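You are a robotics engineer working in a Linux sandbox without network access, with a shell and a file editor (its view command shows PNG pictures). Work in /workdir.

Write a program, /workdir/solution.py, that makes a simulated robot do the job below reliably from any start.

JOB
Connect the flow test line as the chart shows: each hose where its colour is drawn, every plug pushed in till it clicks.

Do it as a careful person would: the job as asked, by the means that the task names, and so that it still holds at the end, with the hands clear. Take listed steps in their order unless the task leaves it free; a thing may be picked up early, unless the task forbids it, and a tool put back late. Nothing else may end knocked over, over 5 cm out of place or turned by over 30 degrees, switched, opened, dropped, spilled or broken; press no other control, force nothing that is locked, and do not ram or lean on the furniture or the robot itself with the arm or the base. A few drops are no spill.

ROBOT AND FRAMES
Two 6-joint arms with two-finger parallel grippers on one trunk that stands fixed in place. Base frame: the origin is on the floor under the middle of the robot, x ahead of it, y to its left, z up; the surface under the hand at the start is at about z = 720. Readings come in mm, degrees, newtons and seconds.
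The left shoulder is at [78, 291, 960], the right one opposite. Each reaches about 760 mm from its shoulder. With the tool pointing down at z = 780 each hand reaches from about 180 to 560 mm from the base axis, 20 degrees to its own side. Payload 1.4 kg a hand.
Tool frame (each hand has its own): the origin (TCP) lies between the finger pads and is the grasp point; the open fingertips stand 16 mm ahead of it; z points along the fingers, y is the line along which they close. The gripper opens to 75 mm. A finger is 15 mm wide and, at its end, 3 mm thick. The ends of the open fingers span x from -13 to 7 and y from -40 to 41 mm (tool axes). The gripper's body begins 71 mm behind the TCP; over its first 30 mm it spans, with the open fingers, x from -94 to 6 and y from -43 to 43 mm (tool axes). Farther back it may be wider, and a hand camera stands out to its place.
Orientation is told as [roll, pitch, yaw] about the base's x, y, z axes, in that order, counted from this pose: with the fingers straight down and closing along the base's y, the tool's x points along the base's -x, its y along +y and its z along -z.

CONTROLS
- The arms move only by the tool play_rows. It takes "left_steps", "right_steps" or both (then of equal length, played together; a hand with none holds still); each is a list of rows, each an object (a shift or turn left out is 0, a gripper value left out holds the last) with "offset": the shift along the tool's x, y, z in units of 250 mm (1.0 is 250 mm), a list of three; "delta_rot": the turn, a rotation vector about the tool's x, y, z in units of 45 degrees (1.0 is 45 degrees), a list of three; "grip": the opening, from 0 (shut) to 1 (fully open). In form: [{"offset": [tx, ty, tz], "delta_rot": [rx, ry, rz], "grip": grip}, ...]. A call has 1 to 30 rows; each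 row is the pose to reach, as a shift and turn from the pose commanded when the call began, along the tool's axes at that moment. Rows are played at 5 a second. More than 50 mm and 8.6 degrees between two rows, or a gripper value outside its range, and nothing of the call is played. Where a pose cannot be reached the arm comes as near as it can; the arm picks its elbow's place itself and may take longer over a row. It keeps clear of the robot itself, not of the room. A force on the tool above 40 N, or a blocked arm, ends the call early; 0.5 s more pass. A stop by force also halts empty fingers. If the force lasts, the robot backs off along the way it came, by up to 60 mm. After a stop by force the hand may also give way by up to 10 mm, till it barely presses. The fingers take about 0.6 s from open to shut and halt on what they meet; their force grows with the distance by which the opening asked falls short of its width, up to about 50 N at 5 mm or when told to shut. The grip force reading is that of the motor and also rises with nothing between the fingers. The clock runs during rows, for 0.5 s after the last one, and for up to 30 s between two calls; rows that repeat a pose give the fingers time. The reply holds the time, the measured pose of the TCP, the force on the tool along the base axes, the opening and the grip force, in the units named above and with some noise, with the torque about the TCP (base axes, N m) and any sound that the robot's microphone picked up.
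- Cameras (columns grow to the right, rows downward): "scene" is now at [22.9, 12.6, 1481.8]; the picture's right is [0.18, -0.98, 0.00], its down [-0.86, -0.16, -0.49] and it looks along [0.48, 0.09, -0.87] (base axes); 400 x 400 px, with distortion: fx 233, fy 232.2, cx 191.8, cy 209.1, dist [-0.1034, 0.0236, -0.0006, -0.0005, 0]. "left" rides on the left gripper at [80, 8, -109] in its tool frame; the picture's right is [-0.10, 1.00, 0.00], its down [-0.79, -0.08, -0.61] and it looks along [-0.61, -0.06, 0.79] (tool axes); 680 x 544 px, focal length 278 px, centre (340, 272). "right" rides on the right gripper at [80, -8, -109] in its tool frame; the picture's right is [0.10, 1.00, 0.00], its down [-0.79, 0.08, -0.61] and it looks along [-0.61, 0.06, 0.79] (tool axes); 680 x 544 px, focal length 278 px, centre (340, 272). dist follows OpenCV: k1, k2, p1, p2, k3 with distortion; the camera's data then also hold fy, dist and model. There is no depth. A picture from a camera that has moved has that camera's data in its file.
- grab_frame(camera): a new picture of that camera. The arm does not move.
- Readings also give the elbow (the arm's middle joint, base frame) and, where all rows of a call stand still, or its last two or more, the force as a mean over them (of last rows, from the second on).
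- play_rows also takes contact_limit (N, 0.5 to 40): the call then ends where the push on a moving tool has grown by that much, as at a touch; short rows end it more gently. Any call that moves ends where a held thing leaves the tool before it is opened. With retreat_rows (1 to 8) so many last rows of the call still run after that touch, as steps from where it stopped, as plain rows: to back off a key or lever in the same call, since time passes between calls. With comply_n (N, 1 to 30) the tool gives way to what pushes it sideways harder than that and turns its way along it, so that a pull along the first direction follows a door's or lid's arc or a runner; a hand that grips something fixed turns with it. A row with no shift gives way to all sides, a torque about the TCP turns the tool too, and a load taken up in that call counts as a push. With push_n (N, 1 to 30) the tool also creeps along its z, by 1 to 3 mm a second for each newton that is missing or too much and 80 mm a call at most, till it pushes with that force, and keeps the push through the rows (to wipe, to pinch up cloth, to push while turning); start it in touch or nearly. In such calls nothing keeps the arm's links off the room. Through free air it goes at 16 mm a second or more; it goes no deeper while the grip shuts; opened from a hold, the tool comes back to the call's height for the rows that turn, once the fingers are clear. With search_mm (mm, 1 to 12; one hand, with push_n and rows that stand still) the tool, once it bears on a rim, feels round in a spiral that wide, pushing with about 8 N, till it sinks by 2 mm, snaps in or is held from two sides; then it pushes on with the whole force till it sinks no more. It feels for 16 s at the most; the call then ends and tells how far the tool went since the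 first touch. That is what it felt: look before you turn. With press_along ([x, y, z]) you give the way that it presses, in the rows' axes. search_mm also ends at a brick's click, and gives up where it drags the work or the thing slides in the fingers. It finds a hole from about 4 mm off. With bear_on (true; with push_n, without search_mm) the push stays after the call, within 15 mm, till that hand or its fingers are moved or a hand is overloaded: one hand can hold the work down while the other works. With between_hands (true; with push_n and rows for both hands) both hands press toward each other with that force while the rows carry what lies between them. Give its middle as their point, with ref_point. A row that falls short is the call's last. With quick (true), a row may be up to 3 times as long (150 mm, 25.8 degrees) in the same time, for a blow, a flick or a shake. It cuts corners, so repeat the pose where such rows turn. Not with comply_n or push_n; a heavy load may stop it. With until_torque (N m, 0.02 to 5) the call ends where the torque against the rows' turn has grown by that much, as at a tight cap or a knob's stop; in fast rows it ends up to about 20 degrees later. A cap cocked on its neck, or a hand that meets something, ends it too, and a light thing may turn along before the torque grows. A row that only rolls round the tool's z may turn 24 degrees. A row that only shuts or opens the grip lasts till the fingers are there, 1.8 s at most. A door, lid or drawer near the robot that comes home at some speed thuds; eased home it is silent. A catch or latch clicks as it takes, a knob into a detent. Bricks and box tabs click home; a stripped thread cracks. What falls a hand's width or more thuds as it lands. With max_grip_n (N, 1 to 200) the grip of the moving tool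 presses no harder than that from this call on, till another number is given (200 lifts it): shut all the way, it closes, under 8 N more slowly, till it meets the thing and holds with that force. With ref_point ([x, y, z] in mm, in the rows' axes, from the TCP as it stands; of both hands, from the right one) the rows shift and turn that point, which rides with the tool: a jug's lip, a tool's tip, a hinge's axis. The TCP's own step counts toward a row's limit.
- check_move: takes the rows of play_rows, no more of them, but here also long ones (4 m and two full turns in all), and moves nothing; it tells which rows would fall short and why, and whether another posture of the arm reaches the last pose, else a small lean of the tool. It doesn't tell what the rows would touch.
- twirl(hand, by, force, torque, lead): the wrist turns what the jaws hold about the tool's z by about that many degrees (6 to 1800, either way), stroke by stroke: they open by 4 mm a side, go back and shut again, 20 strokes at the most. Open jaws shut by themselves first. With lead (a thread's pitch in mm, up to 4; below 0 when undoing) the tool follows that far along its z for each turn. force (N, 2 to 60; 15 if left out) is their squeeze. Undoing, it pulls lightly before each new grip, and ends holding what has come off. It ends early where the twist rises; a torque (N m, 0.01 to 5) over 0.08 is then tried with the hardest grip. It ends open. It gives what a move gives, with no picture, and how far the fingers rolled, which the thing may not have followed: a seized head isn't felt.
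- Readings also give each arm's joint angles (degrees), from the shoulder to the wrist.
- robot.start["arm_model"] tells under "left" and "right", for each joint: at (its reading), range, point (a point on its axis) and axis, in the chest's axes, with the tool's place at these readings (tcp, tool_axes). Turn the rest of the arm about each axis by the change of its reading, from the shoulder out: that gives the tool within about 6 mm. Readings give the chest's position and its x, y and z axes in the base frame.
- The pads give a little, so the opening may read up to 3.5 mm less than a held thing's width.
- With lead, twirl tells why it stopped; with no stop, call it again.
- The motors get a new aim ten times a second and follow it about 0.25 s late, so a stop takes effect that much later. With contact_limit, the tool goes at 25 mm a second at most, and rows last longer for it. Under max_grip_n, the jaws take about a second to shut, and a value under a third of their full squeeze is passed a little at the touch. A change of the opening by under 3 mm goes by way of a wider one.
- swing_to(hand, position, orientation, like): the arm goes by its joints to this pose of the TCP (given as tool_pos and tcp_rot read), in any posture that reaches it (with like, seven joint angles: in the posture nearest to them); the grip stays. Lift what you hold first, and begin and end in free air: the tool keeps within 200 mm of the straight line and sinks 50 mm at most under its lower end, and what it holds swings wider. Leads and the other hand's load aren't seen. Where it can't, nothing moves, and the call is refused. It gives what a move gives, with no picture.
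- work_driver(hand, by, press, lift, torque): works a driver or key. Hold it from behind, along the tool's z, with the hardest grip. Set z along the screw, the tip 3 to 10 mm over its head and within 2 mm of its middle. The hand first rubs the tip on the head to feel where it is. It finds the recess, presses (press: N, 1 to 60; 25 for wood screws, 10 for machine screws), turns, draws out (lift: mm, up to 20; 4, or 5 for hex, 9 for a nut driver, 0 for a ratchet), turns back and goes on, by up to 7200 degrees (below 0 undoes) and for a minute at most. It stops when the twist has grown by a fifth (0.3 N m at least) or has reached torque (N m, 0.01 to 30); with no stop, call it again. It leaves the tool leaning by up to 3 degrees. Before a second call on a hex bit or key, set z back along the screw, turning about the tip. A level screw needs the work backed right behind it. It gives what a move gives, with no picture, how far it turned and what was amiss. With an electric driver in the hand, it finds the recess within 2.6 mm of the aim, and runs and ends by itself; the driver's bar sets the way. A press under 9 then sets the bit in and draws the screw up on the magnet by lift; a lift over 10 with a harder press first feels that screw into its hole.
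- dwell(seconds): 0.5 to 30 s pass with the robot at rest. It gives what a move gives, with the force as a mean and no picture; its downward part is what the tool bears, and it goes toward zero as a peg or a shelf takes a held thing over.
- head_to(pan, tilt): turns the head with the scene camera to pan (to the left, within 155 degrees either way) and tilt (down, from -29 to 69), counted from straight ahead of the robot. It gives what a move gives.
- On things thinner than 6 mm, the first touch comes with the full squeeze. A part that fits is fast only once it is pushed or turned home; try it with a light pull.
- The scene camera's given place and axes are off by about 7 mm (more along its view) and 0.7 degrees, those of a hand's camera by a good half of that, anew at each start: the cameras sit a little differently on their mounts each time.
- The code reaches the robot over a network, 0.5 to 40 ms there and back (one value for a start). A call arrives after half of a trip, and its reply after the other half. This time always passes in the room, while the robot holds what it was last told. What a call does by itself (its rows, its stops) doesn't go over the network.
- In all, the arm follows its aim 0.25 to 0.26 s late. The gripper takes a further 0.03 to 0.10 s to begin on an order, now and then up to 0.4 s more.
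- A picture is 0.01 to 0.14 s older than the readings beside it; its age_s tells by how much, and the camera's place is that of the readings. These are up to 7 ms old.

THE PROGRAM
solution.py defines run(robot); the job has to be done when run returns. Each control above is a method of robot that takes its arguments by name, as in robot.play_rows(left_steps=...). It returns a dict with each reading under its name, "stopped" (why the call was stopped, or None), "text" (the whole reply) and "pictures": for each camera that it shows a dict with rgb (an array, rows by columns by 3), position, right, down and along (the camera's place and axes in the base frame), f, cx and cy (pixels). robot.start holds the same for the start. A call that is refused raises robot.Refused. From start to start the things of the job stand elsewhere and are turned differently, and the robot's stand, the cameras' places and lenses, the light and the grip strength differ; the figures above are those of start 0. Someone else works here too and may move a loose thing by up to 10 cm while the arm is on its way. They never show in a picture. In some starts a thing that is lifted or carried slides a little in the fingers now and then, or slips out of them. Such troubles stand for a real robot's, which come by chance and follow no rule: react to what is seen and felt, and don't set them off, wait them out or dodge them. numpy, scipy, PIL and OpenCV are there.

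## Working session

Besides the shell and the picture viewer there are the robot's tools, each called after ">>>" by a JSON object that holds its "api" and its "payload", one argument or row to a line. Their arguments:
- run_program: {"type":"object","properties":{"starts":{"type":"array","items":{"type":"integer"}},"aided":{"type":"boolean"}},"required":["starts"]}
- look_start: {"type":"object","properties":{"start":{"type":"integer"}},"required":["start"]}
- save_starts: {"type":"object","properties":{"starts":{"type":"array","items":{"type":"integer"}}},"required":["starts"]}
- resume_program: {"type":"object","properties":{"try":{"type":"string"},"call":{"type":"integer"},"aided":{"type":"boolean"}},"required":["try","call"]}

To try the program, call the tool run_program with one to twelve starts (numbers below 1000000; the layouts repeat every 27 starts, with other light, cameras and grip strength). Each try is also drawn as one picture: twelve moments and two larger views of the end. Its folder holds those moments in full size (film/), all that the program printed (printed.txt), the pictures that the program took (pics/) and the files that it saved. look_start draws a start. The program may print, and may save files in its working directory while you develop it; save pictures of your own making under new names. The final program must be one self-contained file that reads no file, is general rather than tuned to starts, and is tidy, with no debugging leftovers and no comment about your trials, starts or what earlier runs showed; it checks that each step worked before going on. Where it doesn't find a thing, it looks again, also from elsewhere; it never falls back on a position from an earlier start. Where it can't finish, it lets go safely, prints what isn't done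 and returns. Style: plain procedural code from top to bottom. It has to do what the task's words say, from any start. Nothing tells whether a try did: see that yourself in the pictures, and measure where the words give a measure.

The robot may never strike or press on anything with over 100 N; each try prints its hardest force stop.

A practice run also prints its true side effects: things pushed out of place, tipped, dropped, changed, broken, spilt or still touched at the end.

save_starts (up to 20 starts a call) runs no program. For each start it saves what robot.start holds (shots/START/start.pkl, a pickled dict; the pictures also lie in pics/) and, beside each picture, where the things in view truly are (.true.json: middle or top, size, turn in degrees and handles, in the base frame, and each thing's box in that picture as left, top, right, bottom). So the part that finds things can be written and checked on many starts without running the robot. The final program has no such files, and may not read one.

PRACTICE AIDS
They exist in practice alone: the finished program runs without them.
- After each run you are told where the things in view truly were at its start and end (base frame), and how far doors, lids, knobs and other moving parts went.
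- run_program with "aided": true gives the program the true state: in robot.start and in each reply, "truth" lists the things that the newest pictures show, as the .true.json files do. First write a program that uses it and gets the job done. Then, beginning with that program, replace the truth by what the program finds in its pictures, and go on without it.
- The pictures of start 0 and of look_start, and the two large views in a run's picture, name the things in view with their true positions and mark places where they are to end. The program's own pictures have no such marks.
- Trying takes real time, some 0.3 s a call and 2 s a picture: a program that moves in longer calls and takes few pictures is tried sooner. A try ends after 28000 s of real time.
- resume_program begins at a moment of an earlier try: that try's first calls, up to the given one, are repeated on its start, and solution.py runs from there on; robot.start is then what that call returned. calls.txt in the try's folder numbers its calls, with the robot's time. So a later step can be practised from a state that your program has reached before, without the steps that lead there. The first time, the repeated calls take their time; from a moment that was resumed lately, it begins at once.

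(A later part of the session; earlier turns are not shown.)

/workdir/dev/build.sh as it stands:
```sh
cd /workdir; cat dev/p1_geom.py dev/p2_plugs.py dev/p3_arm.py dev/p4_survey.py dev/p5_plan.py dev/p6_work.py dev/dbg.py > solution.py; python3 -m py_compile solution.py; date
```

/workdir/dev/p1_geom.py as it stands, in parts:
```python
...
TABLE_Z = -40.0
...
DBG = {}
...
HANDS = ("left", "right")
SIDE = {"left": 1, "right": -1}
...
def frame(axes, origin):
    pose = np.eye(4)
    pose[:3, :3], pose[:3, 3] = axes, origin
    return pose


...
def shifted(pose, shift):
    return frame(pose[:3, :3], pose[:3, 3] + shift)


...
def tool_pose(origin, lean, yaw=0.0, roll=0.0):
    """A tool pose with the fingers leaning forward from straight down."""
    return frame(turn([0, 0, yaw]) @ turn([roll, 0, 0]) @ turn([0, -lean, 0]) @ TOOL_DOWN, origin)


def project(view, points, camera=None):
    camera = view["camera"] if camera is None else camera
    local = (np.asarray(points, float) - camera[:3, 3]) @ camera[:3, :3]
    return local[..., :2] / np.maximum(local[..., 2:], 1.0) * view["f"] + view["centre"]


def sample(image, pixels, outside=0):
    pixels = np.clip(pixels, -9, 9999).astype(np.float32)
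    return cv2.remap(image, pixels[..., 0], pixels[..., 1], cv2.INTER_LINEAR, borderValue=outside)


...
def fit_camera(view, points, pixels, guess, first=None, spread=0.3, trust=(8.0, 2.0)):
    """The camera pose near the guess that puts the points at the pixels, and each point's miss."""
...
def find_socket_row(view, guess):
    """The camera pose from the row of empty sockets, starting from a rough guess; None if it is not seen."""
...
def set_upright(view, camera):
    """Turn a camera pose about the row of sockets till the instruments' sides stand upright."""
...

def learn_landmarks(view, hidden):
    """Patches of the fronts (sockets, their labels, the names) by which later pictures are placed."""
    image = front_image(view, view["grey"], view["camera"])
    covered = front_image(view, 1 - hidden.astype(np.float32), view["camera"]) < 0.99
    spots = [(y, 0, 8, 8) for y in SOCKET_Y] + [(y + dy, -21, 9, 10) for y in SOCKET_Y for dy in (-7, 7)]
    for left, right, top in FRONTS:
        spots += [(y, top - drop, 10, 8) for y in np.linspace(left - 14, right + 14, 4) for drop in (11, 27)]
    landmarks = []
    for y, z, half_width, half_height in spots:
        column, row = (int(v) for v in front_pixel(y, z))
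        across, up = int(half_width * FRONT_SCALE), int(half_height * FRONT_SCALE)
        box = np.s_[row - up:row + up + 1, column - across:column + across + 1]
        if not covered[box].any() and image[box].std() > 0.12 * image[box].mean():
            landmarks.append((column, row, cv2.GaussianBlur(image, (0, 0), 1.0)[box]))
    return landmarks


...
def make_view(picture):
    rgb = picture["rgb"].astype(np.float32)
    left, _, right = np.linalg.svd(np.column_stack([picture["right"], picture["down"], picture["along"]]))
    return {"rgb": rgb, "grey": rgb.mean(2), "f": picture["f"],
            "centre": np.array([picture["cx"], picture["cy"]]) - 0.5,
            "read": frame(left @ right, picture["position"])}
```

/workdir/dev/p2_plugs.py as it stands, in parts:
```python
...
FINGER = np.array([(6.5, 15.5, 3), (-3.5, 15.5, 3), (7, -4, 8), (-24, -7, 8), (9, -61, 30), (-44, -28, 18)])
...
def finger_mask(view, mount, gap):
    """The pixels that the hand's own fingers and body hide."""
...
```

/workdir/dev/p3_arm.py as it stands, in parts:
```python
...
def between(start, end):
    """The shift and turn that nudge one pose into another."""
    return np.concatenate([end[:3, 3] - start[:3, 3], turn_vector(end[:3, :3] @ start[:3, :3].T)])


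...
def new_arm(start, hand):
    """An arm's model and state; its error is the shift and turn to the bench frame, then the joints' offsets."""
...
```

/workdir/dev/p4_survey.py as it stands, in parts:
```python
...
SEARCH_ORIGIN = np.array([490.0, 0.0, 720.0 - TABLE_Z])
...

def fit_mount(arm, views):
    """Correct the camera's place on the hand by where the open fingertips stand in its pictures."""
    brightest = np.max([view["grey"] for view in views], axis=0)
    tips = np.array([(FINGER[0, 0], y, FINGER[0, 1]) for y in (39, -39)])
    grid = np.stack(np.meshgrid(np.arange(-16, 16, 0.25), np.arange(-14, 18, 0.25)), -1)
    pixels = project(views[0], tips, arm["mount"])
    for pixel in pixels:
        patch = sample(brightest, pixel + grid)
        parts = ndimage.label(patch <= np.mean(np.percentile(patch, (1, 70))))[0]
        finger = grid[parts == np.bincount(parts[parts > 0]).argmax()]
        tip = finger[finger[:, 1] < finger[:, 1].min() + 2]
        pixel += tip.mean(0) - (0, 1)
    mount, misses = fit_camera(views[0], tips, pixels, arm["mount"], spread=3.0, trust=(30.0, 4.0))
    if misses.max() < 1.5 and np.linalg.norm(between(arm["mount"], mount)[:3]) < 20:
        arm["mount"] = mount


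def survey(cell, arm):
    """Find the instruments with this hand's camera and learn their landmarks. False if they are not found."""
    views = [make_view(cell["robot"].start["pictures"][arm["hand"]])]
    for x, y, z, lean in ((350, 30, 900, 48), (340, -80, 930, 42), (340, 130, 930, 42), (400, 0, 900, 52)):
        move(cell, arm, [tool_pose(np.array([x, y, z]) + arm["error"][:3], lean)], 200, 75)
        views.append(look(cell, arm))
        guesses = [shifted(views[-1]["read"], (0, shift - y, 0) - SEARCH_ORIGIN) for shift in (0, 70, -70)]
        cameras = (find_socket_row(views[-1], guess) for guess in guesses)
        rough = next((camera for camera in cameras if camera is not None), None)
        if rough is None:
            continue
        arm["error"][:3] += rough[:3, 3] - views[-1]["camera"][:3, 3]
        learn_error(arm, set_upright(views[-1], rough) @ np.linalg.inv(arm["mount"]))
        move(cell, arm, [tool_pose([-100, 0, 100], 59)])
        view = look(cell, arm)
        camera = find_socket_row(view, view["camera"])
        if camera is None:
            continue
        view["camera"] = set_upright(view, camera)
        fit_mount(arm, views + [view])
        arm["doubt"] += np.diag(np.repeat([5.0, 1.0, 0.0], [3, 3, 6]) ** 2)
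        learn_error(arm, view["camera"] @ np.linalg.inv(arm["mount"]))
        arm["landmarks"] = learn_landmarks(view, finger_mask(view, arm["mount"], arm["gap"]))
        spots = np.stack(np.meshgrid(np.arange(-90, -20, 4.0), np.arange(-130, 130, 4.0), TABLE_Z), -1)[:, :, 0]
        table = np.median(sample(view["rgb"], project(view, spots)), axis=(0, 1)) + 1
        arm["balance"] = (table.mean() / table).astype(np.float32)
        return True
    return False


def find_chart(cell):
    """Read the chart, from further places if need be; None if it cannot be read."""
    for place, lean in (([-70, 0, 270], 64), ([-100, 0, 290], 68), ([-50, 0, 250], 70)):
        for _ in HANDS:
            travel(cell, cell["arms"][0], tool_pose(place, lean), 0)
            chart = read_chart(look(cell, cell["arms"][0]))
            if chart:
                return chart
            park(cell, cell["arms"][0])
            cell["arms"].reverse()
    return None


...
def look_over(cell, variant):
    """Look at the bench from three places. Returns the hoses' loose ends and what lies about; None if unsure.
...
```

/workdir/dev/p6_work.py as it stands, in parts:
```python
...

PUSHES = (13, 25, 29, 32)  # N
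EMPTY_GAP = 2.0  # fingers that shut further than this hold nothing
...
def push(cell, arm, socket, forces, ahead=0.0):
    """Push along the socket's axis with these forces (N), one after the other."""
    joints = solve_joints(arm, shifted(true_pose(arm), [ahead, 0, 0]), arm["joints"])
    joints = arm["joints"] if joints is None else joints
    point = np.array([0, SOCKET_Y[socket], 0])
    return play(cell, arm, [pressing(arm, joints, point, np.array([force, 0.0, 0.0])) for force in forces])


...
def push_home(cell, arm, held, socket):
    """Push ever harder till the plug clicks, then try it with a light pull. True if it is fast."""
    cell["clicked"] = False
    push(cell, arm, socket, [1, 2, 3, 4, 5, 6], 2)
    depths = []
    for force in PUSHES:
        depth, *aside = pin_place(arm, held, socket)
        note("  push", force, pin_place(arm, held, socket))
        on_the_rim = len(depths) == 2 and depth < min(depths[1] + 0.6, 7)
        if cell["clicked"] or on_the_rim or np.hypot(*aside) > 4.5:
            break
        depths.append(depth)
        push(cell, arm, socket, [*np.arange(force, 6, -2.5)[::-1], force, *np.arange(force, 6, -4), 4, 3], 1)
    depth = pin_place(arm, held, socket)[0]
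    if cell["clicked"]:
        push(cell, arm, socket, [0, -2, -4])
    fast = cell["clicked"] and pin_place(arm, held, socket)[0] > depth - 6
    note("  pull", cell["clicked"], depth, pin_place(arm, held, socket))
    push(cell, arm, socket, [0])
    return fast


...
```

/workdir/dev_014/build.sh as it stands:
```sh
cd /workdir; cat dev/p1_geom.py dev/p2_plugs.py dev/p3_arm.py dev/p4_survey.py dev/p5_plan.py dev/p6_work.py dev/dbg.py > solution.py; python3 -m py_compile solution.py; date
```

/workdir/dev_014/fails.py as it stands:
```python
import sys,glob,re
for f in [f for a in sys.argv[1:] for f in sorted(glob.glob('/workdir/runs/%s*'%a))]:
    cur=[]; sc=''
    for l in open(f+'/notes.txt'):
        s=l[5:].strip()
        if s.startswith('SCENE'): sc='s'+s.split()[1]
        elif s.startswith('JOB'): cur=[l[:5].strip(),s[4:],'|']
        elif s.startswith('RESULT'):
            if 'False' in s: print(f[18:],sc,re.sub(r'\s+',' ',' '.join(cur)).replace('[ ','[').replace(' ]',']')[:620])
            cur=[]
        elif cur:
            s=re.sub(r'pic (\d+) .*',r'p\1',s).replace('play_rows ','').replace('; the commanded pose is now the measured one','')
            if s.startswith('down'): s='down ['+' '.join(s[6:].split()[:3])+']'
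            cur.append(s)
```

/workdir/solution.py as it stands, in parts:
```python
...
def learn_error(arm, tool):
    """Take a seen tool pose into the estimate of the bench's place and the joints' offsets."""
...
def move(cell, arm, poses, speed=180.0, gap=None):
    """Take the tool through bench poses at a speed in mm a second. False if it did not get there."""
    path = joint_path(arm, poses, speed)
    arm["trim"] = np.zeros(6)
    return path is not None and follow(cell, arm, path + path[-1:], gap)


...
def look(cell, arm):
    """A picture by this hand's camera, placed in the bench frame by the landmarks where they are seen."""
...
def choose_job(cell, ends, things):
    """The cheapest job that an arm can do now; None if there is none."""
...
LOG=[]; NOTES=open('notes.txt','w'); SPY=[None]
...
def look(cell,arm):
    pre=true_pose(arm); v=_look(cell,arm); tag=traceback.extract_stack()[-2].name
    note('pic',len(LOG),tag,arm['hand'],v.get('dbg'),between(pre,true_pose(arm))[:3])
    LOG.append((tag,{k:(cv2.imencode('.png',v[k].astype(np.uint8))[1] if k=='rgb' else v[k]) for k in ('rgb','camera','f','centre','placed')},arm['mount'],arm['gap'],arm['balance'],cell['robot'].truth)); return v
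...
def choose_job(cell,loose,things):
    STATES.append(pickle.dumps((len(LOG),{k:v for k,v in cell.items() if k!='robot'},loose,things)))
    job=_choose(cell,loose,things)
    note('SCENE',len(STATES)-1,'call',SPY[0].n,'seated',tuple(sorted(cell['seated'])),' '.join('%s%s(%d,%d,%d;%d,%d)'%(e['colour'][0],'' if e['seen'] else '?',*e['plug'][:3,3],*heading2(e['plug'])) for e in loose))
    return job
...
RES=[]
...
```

View /workdir/pics/m.png

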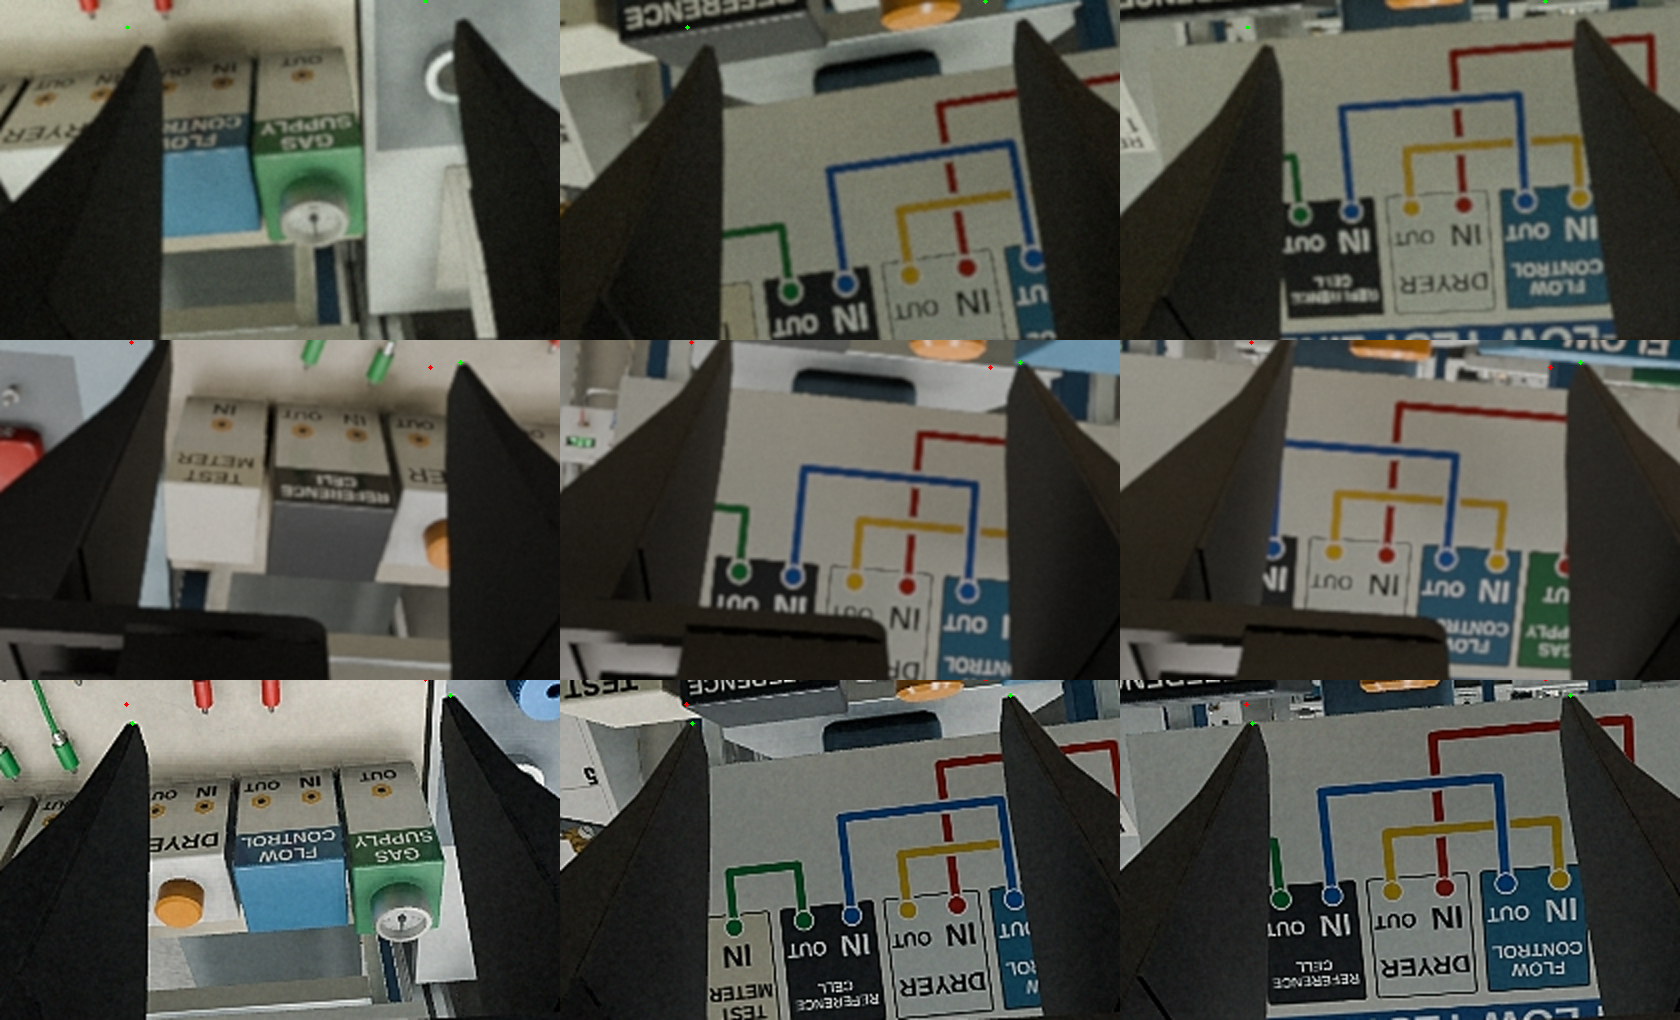

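```bash
cd /workdir; python3 - <<'E'
s=open('dev/p4_survey.py').read(); a=s.index('def fit_mount'); b=s.index('def survey')
s=s[:a]+'''def find_fingertip(image, outline, pixel):
    """The pixel of a dark fingertip, which the mask of the fingers' outline has at the given pixel."""
    def around(centre, across, up, down, step=1.0):
        return centre + np.stack(np.meshgrid(np.arange(-across, across, step), np.arange(-up, down, step)), -1)

    shape = cv2.GaussianBlur(1 - sample(outline, around(pixel, 20, 10, 32)), (0, 0), 1.5)
    window = sample(image, around(pixel, 60, 50, 72))
    score = cv2.matchTemplate(np.minimum(window, np.median(window)), shape, cv2.TM_CCOEFF_NORMED)
    grid = around(pixel + cv2.minMaxLoc(score)[3] - 40, 14, 10, 18, 0.25)
    patch = sample(image, grid)
    parts = ndimage.label(patch <= np.mean(np.percentile(patch, (1, 70))))[0]
    finger = grid[parts == np.bincount(parts[parts > 0]).argmax()]
    return finger[finger[:, 1] < finger[:, 1].min() + 2].mean(0) - (0, 1)


def fit_mount(arm, views):
    """Correct the camera's place on the hand by the open fingertips in its pictures. False if they are not found."""
    brightest = np.max([view["grey"] for view in views], axis=0)
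    outline = finger_mask(views[0], arm["mount"], 75)
    tips = np.array([(FINGER[0, 0], y, FINGER[0, 1]) for y in (39, -39)])
    pixels = [find_fingertip(brightest, outline, pixel) for pixel in project(views[0], tips, arm["mount"])]
    mount, misses = fit_camera(views[0], tips, pixels, arm["mount"], spread=3.0, trust=(30.0, 4.0))
    shift, angle = np.linalg.norm(between(arm["mount"], mount).reshape(2, 3), axis=1)
    if misses.max() > 1.5 or shift > 22 or angle > 2.5:
        return False
    arm["mount"] = mount
    return True


'''+s[b:]
s=s.replace('''        if camera is None:
            continue
        view["camera"] = set_upright(view, camera)
        fit_mount(arm, views + [view])
''','''        if camera is None or not fit_mount(arm, views + [view]):
            continue
        view["camera"] = set_upright(view, camera)
''')
open('dev/p4_survey.py','w').write(s)
s=open('dev/p6_work.py').read()
s=s.replace('PUSHES = (13, 25, 29, 32)','PUSHES = (13, 25, 30, 35)').replace('''        push(cell, arm, socket, [*np.arange(force, 6, -2.5)[::-1], force, *np.arange(force, 6, -4), 4, 3], 1)
''','''        ramp = np.linspace(7.5, force, min(force // 3, 8))
        push(cell, arm, socket, [*ramp, force, *np.arange(force, 6, -4), 4, 3], 1)
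''')
open('dev/p6_work.py','w').write(s)
E
cat > dev/t34.py <<'E'
exec(open('/workdir/dev/lib.py').read()); import json
st=pickle.load(open('shots/0/start.pkl','rb')); done=set(); R=[]
for d in sorted(glob.glob('runs/01[2-9]*')+glob.glob('runs/02*'),reverse=True):
    s=d.split('start')[1]
    if s in done: continue
    done.add(s); out=[]
    for hand in HANDS:
        arm=new_arm(st,hand); m0=arm['mount']; V=[]
        for f in sorted(glob.glob(d+'/pics/*_%s.png'%hand))[:3]:
            p=json.load(open(f[:-3]+'json')); p['rgb']=cv2.imread(f)[...,::-1]; V.append(make_view(p))
        ok=fit_mount(arm,V); c=between(m0,arm['mount']); R.append(c)
        a2=new_arm(st,hand); ok2=fit_mount(a2,V[1:])
        if not ok or np.linalg.norm(c[3:])>.6 or np.linalg.norm(c[:3])>8.5 or not ok2 or np.linalg.norm(between(a2['mount'],arm['mount'])[:3])>1: print(s,hand,ok,c,ok2,between(a2['mount'],arm['mount'])[:3])
print(len(R),np.mean(R,0),np.std(R,0))
print({(pickle.load(open(f,'rb'))['left_finger_gap'],pickle.load(open(f,'rb'))['right_finger_gap']) for f in glob.glob('shots/*/start.pkl')})
E
python3 dev/t34.py; grep -v " pic " runs/018_start63/notes.txt | grep -B9 -A3 "push 32" | cut -c1-150 | head -32; python3 dev/fails.py 018_start63 018_start45 | cut -c1-260
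```

```text
78 left True [-0.  -4.7  9.5  0.2  0.2  0.1] True [ 0. -0.  0.]
63 right True [-1.2  0.3 -1.9  0.1 -0.1 -0.1] True [-2.7 -1.1  4.7]
45 right True [-4.5 -6.4  2.1  0.7 -0.1 -0.6] True [-3.4  1.3  3. ]
38 right True [-2.2 -0.3  4.3  0.1  0.  -0.1] True [-0.8 -0.7  3.2]
37 left True [-1.5 -1.8 10.2 -0.   0.2  0.1] True [-0.  -0.   0.1]
37 right True [ 2.9 -1.3 -0.7  0.2  0.1 -0.3] True [ 3.1  0.8 -4.3]
35 right True [ 0.3  0.3  2.4  0.1  0.1 -0.2] True [ 3.9  1.3 -5.3]
123456 right True [-3.5  2.6  5.6 -0.1 -0.  -0. ] True [ 3.   1.1 -4.2]
42 left True [-2.1  2.3 10.  -0.1  0.1 -0.2] True [-0.3  0.   0.3]
42 right True [ 1.1  2.7 -4.8 -0.1 -0.1 -0.2] True [ 5.9  2.1 -8.9]
31337 right True [-3.6  1.9  4.7  0.4 -0.  -0.8] True [ 1.5  2.2 -2.7]
9001 left True [ 0.8 -1.7 -1.4  0.4 -0.  -0.5] True [-0.   0.   0.6]
9001 right True [-2.3  1.2  0.2  0.1 -0.1 -0.2] True [ 5.   2.  -7.1]
1099 right True [ 8.6  2.  -4.9  0.1  0.2 -0.3] True [ 0.1 -0.   0. ]
1080 right True [-3.1  1.3  0.5 -0.2 -0.1  0.2] True [ 3.2  0.1 -4.6]
41 right True [ 2.9  2.1 -2.  -0.1  0.1 -0. ] True [ 5.1  1.8 -6.9]
40 right True [ 0.7  1.2  0.5 -0.1  0.  -0. ] True [ 2.   0.5 -1.7]
39 right True [-0.4 -3.9  3.2  0.2  0.1  0. ] True [ 1.   0.1 -0.1]
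32 left True [-5.3 -1.7  4.3  0.3 -0.1 -0.4] True [-0.9 -1.   3.6]
30 right True [ 3.1  0.  -2.3  0.2  0.1 -0.3] True [ 2.7  0.7 -3.2]
52 left True [ 1.9  2.2  4.2  0.1  0.2 -0.5] True [-2.8 -1.9  5.4]
52 right True [-0.9 -4.  -1.3  0.2 -0.1  0. ] True [-1.7 -0.6  4.1]
50 right True [ 2.2 -1.4 -0.9  0.2  0.1 -0.2] True [ 2.9  0.1 -4.6]
44 right True [-7.2 -3.5  3.7  0.3 -0.2 -0.1] True [-1.5 -0.6  3. ]
33 left True [-4.4 -0.7  5.8 -0.  -0.   0. ] True [ 5.1  2.5 -7.1]
29 left True [-5.3  0.3  6.  -0.2 -0.1  0.3] True [-0.6 -0.3  1.1]
29 right True [-1.4 -1.3  3.3  0.1  0.  -0.1] True [ 1.8  0.4 -1.6]
7 right True [ 4.  -0.2 -3.   0.3  0.1 -0.5] True [ 4.2  1.7 -6.1]
20 right True [ 1.6 -1.  -2.   0.   0.   0. ] True [ 3.7  1.1 -5.2]
19 left True [ 2.5 -1.1  1.6  0.7  0.1 -1.1] True [-0.9 -0.1  0.4]
0 right True [ 1.5 -0.7 -4.6  0.1 -0.  -0.2] True [ 3.2  1.  -4.5]
1 left True [-4.4 -0.5  2.4 -0.6 -0.1  1.1] True [ 0.2  0.1 -0.3]
1 right True [ 1.7 -1.1 -3.4 -0.8 -0.   1.5] True [-0.  -0.   0.1]
70 [ 0.   0.   1.6  0.   0.  -0. ] [2.9 2.2 3.3 0.2 0.1 0.4]
{(75.1, 75.1), (74.9, 74.9), (75.0, 75.0)}
   44    vs truth [ 0.1 -0.1  0.2] -2.17
   48   line -6 [-5.6  0.1 -1. ]
   48   in 0 [-1.5 -0.9  0.2]
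   49   in 3 [ 1.7  0.4 -0.4]
   50   in 6 [ 3.2  0.2 -0.3]
   52   push 13 [5.2 0.3 1.4]
   54   push 25 [5.4 0.4 0.9]
   57   push 29 [ 7.3 -0.1  0.9]
   60 !! play_rows heard: snap; stopped in row 12 (left hand): the arm was blocked; the commanded pose is now the measured one
   61   push 32 [10.  -0.1  0.5]
   62   pull True 10.02 [ 8.9 -0.3 -0.5]
   65 RESULT True
   72 SCENE 1 call 56 seated (0,) r(-70,49,-32;-37,-1) y(-48,-134,-31;-14,-1) y(-61,-188,-32;-15,-1) g(-72,-36,-32;-10,0) g(-83,-91,-32;-11,-1) b(-130
--
  178   line -6 [-7.1 -1.2 -1. ]
  178   line -4.5 [-5.  -0.8 -0.3]
  179   in 0 [0.1 0.7 0.8]
  180   in 3 [ 1.1  1.2 -1.2]
  181   in 6 [ 3.3 -0.3 -0.4]
  183   push 13 [ 5.4 -0.5  1.4]
  185   push 25 [ 5.9 -0.7  0.9]
  189   push 29 [ 9.5 -1.5  0.8]
  192 !! play_rows heard: snap; stopped in row 13 (left hand): the arm was blocked; the commanded pose is now the measured one
  192   push 32 [10.7 -0.7  0.2]
  193   pull True 10.74 [ 9.6 -1.1 -0.6]
  197 RESULT True
  204 SCENE 4 call 158 seated (0, 1, 3, 4) g(-71,-36,-32;-11,0) g(-83,-91,-32;-11,0) b(-105,161,-32;-28,2) b(-130,111,-32;-24,-1)
start63 s5 243 R connect green (-49,-28,-32;23)->7 lean 46 cost 2.8/-4.8 gap 28 entry 7,-16 h 35 | p38 hover [0.93] [-0.2 0.3 0.1 0.3 -0.6 0.7] down [-2.8 8.9 7.5]
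start45 s9 384 L draw yellow (-129,32,-37;-27)->(-174,47;-25) lean 0 cost 8.7/3.9 gap 23 entry 16,31 h 35 | p58 down [-3.2 -0.9 -0.1] down [-4.3 -0.3 -1.3] gap 3.7 !! follow failed carry_over [0.8 1.1 0.8 5.5 -2.4 0.3]
start45 s12 450 L connect yellow (-49,64,-31;25)->1 lean 46 cost 7.9/-0.2 gap 28 entry -15,32 h 35 | p70 hover [0.96] [0.3 0.1 -0.1 0.1 -0.3 -2.6] down [8.4 -13.3 3.7]
start45 s13 470 L connect yellow (-48,61,-31;25)->1 lean 46 cost 10.1/2.0 gap 28 entry -15,32 h 35 | p74 hover [0.91] [0.5 -0. -0.7 -1. 2.6 -2.6] down [7.4 -14.8 2.7]
```

```bash
cd /workdir; python3 - <<'E'
s=open('dev/p4_survey.py').read(); a=s.index('def survey'); b=s.index('def find_chart')
s=s[:a]+'''def check_mount(cell, arm):
    """Find the camera's place on the hand, with the bright table behind the fingertips. False if that failed."""
    views = []
    for x, y in ((-150, 130), (-150, 70), (-140, 100), (-140, 40), (-155, 150)):
        move(cell, arm, [tool_pose([x, y * SIDE[arm["hand"]], 75], 8)], 200, 75)
        views = views[-2:] + [look(cell, arm)]
        if len(views) > 1 and arm["gap"] > 74.5 and fit_mount(arm, views):
            return True
    return False


def find_bench(cell, arm, place, lean):
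    """Look for the row of sockets from a place in the base frame. False if it is not seen."""
    move(cell, arm, [tool_pose(place + arm["error"][:3], lean)], 200, 75)
    view = look(cell, arm)
    for shift in (0, 70, -70):
        camera = find_socket_row(view, shifted(view["read"], (0, shift - place[1], 0) - SEARCH_ORIGIN))
        if camera is not None:
            arm["error"][:3] += camera[:3, 3] - view["camera"][:3, 3]
            learn_error(arm, set_upright(view, camera) @ np.linalg.inv(arm["mount"]))
            return True
    return False


def survey(cell, arm):
    """Find the instruments with this hand's camera and learn their landmarks. False if they are not found."""
    searches = (((350, 30, 900), 48, (-100, 0, 100)), ((340, -80, 930), 42, (-105, -15, 112)),
                ((340, 130, 930), 42, (-95, 15, 90)), ((400, 0, 900), 52, (-110, 0, 95)))
    for far_place, lean, near_place in searches:
        if not (find_bench(cell, arm, far_place, lean) and check_mount(cell, arm)):
            continue
        move(cell, arm, [tool_pose(near_place, 59)])
        view = look(cell, arm)
        camera = find_socket_row(view, view["camera"])
        if camera is None:
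            continue
        view["camera"] = set_upright(view, camera)
        arm["doubt"] += np.diag(np.repeat([8.0, 1.0, 0.0], [3, 3, 6]) ** 2)
        learn_error(arm, view["camera"] @ np.linalg.inv(arm["mount"]))
        arm["landmarks"] = learn_landmarks(view)
        spots = np.stack(np.meshgrid(np.arange(-90, -20, 4.0), np.arange(-130, 130, 4.0), TABLE_Z), -1)[:, :, 0]
        table = np.median(sample(view["rgb"], project(view, spots)), axis=(0, 1)) + 1
        arm["balance"] = (table.mean() / table).astype(np.float32)
        return True
    return False


'''+s[b:]
s=s.replace('brightest = np.max([view["grey"] for view in views], axis=0)','brightest = np.max([view["rgb"].max(2) for view in views], axis=0)')
open('dev/p4_survey.py','w').write(s)
s=open('dev/p1_geom.py').read()
s=s.replace('def learn_landmarks(view, hidden):','def learn_landmarks(view):').replace('1 - hidden.astype(np.float32)','1 - view["hidden"]')
open('dev/p1_geom.py','w').write(s)
E
cat > dev/short.py <<'E'

_fm=fit_mount; _fb=find_bench
def fit_mount(arm,views):
    m0=arm['mount']; each=[]
    for v in views:
        a=dict(arm); _fm(a,[v]); each.append(a['mount'])
    ok=_fm(arm,views); RES.append('%s %s %s d%s;'%(arm['hand'][0],ok,between(m0,arm['mount']).round(1).tolist(),[round(float(np.linalg.norm(between(m,arm['mount'])[:3])),1) for m in each])); return ok
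def find_bench(*a):
    ok=_fb(*a)
    if not ok: RES.append('NOBENCH')
    return ok
def connect_line(cell):
    seen=look_over(cell,0); RES.append('%s %s plugs %d'%(''.join(c[0] for c in cell['chart']),DBG['chart'],sum(e['seen'] for e in seen[0]))); choose_job(cell,*seen); RES.append('pics %d'%len(LOG))
E
bash dev/build.sh; cat dev/short.py >> solution.py
```

```text
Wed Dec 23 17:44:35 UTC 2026
```

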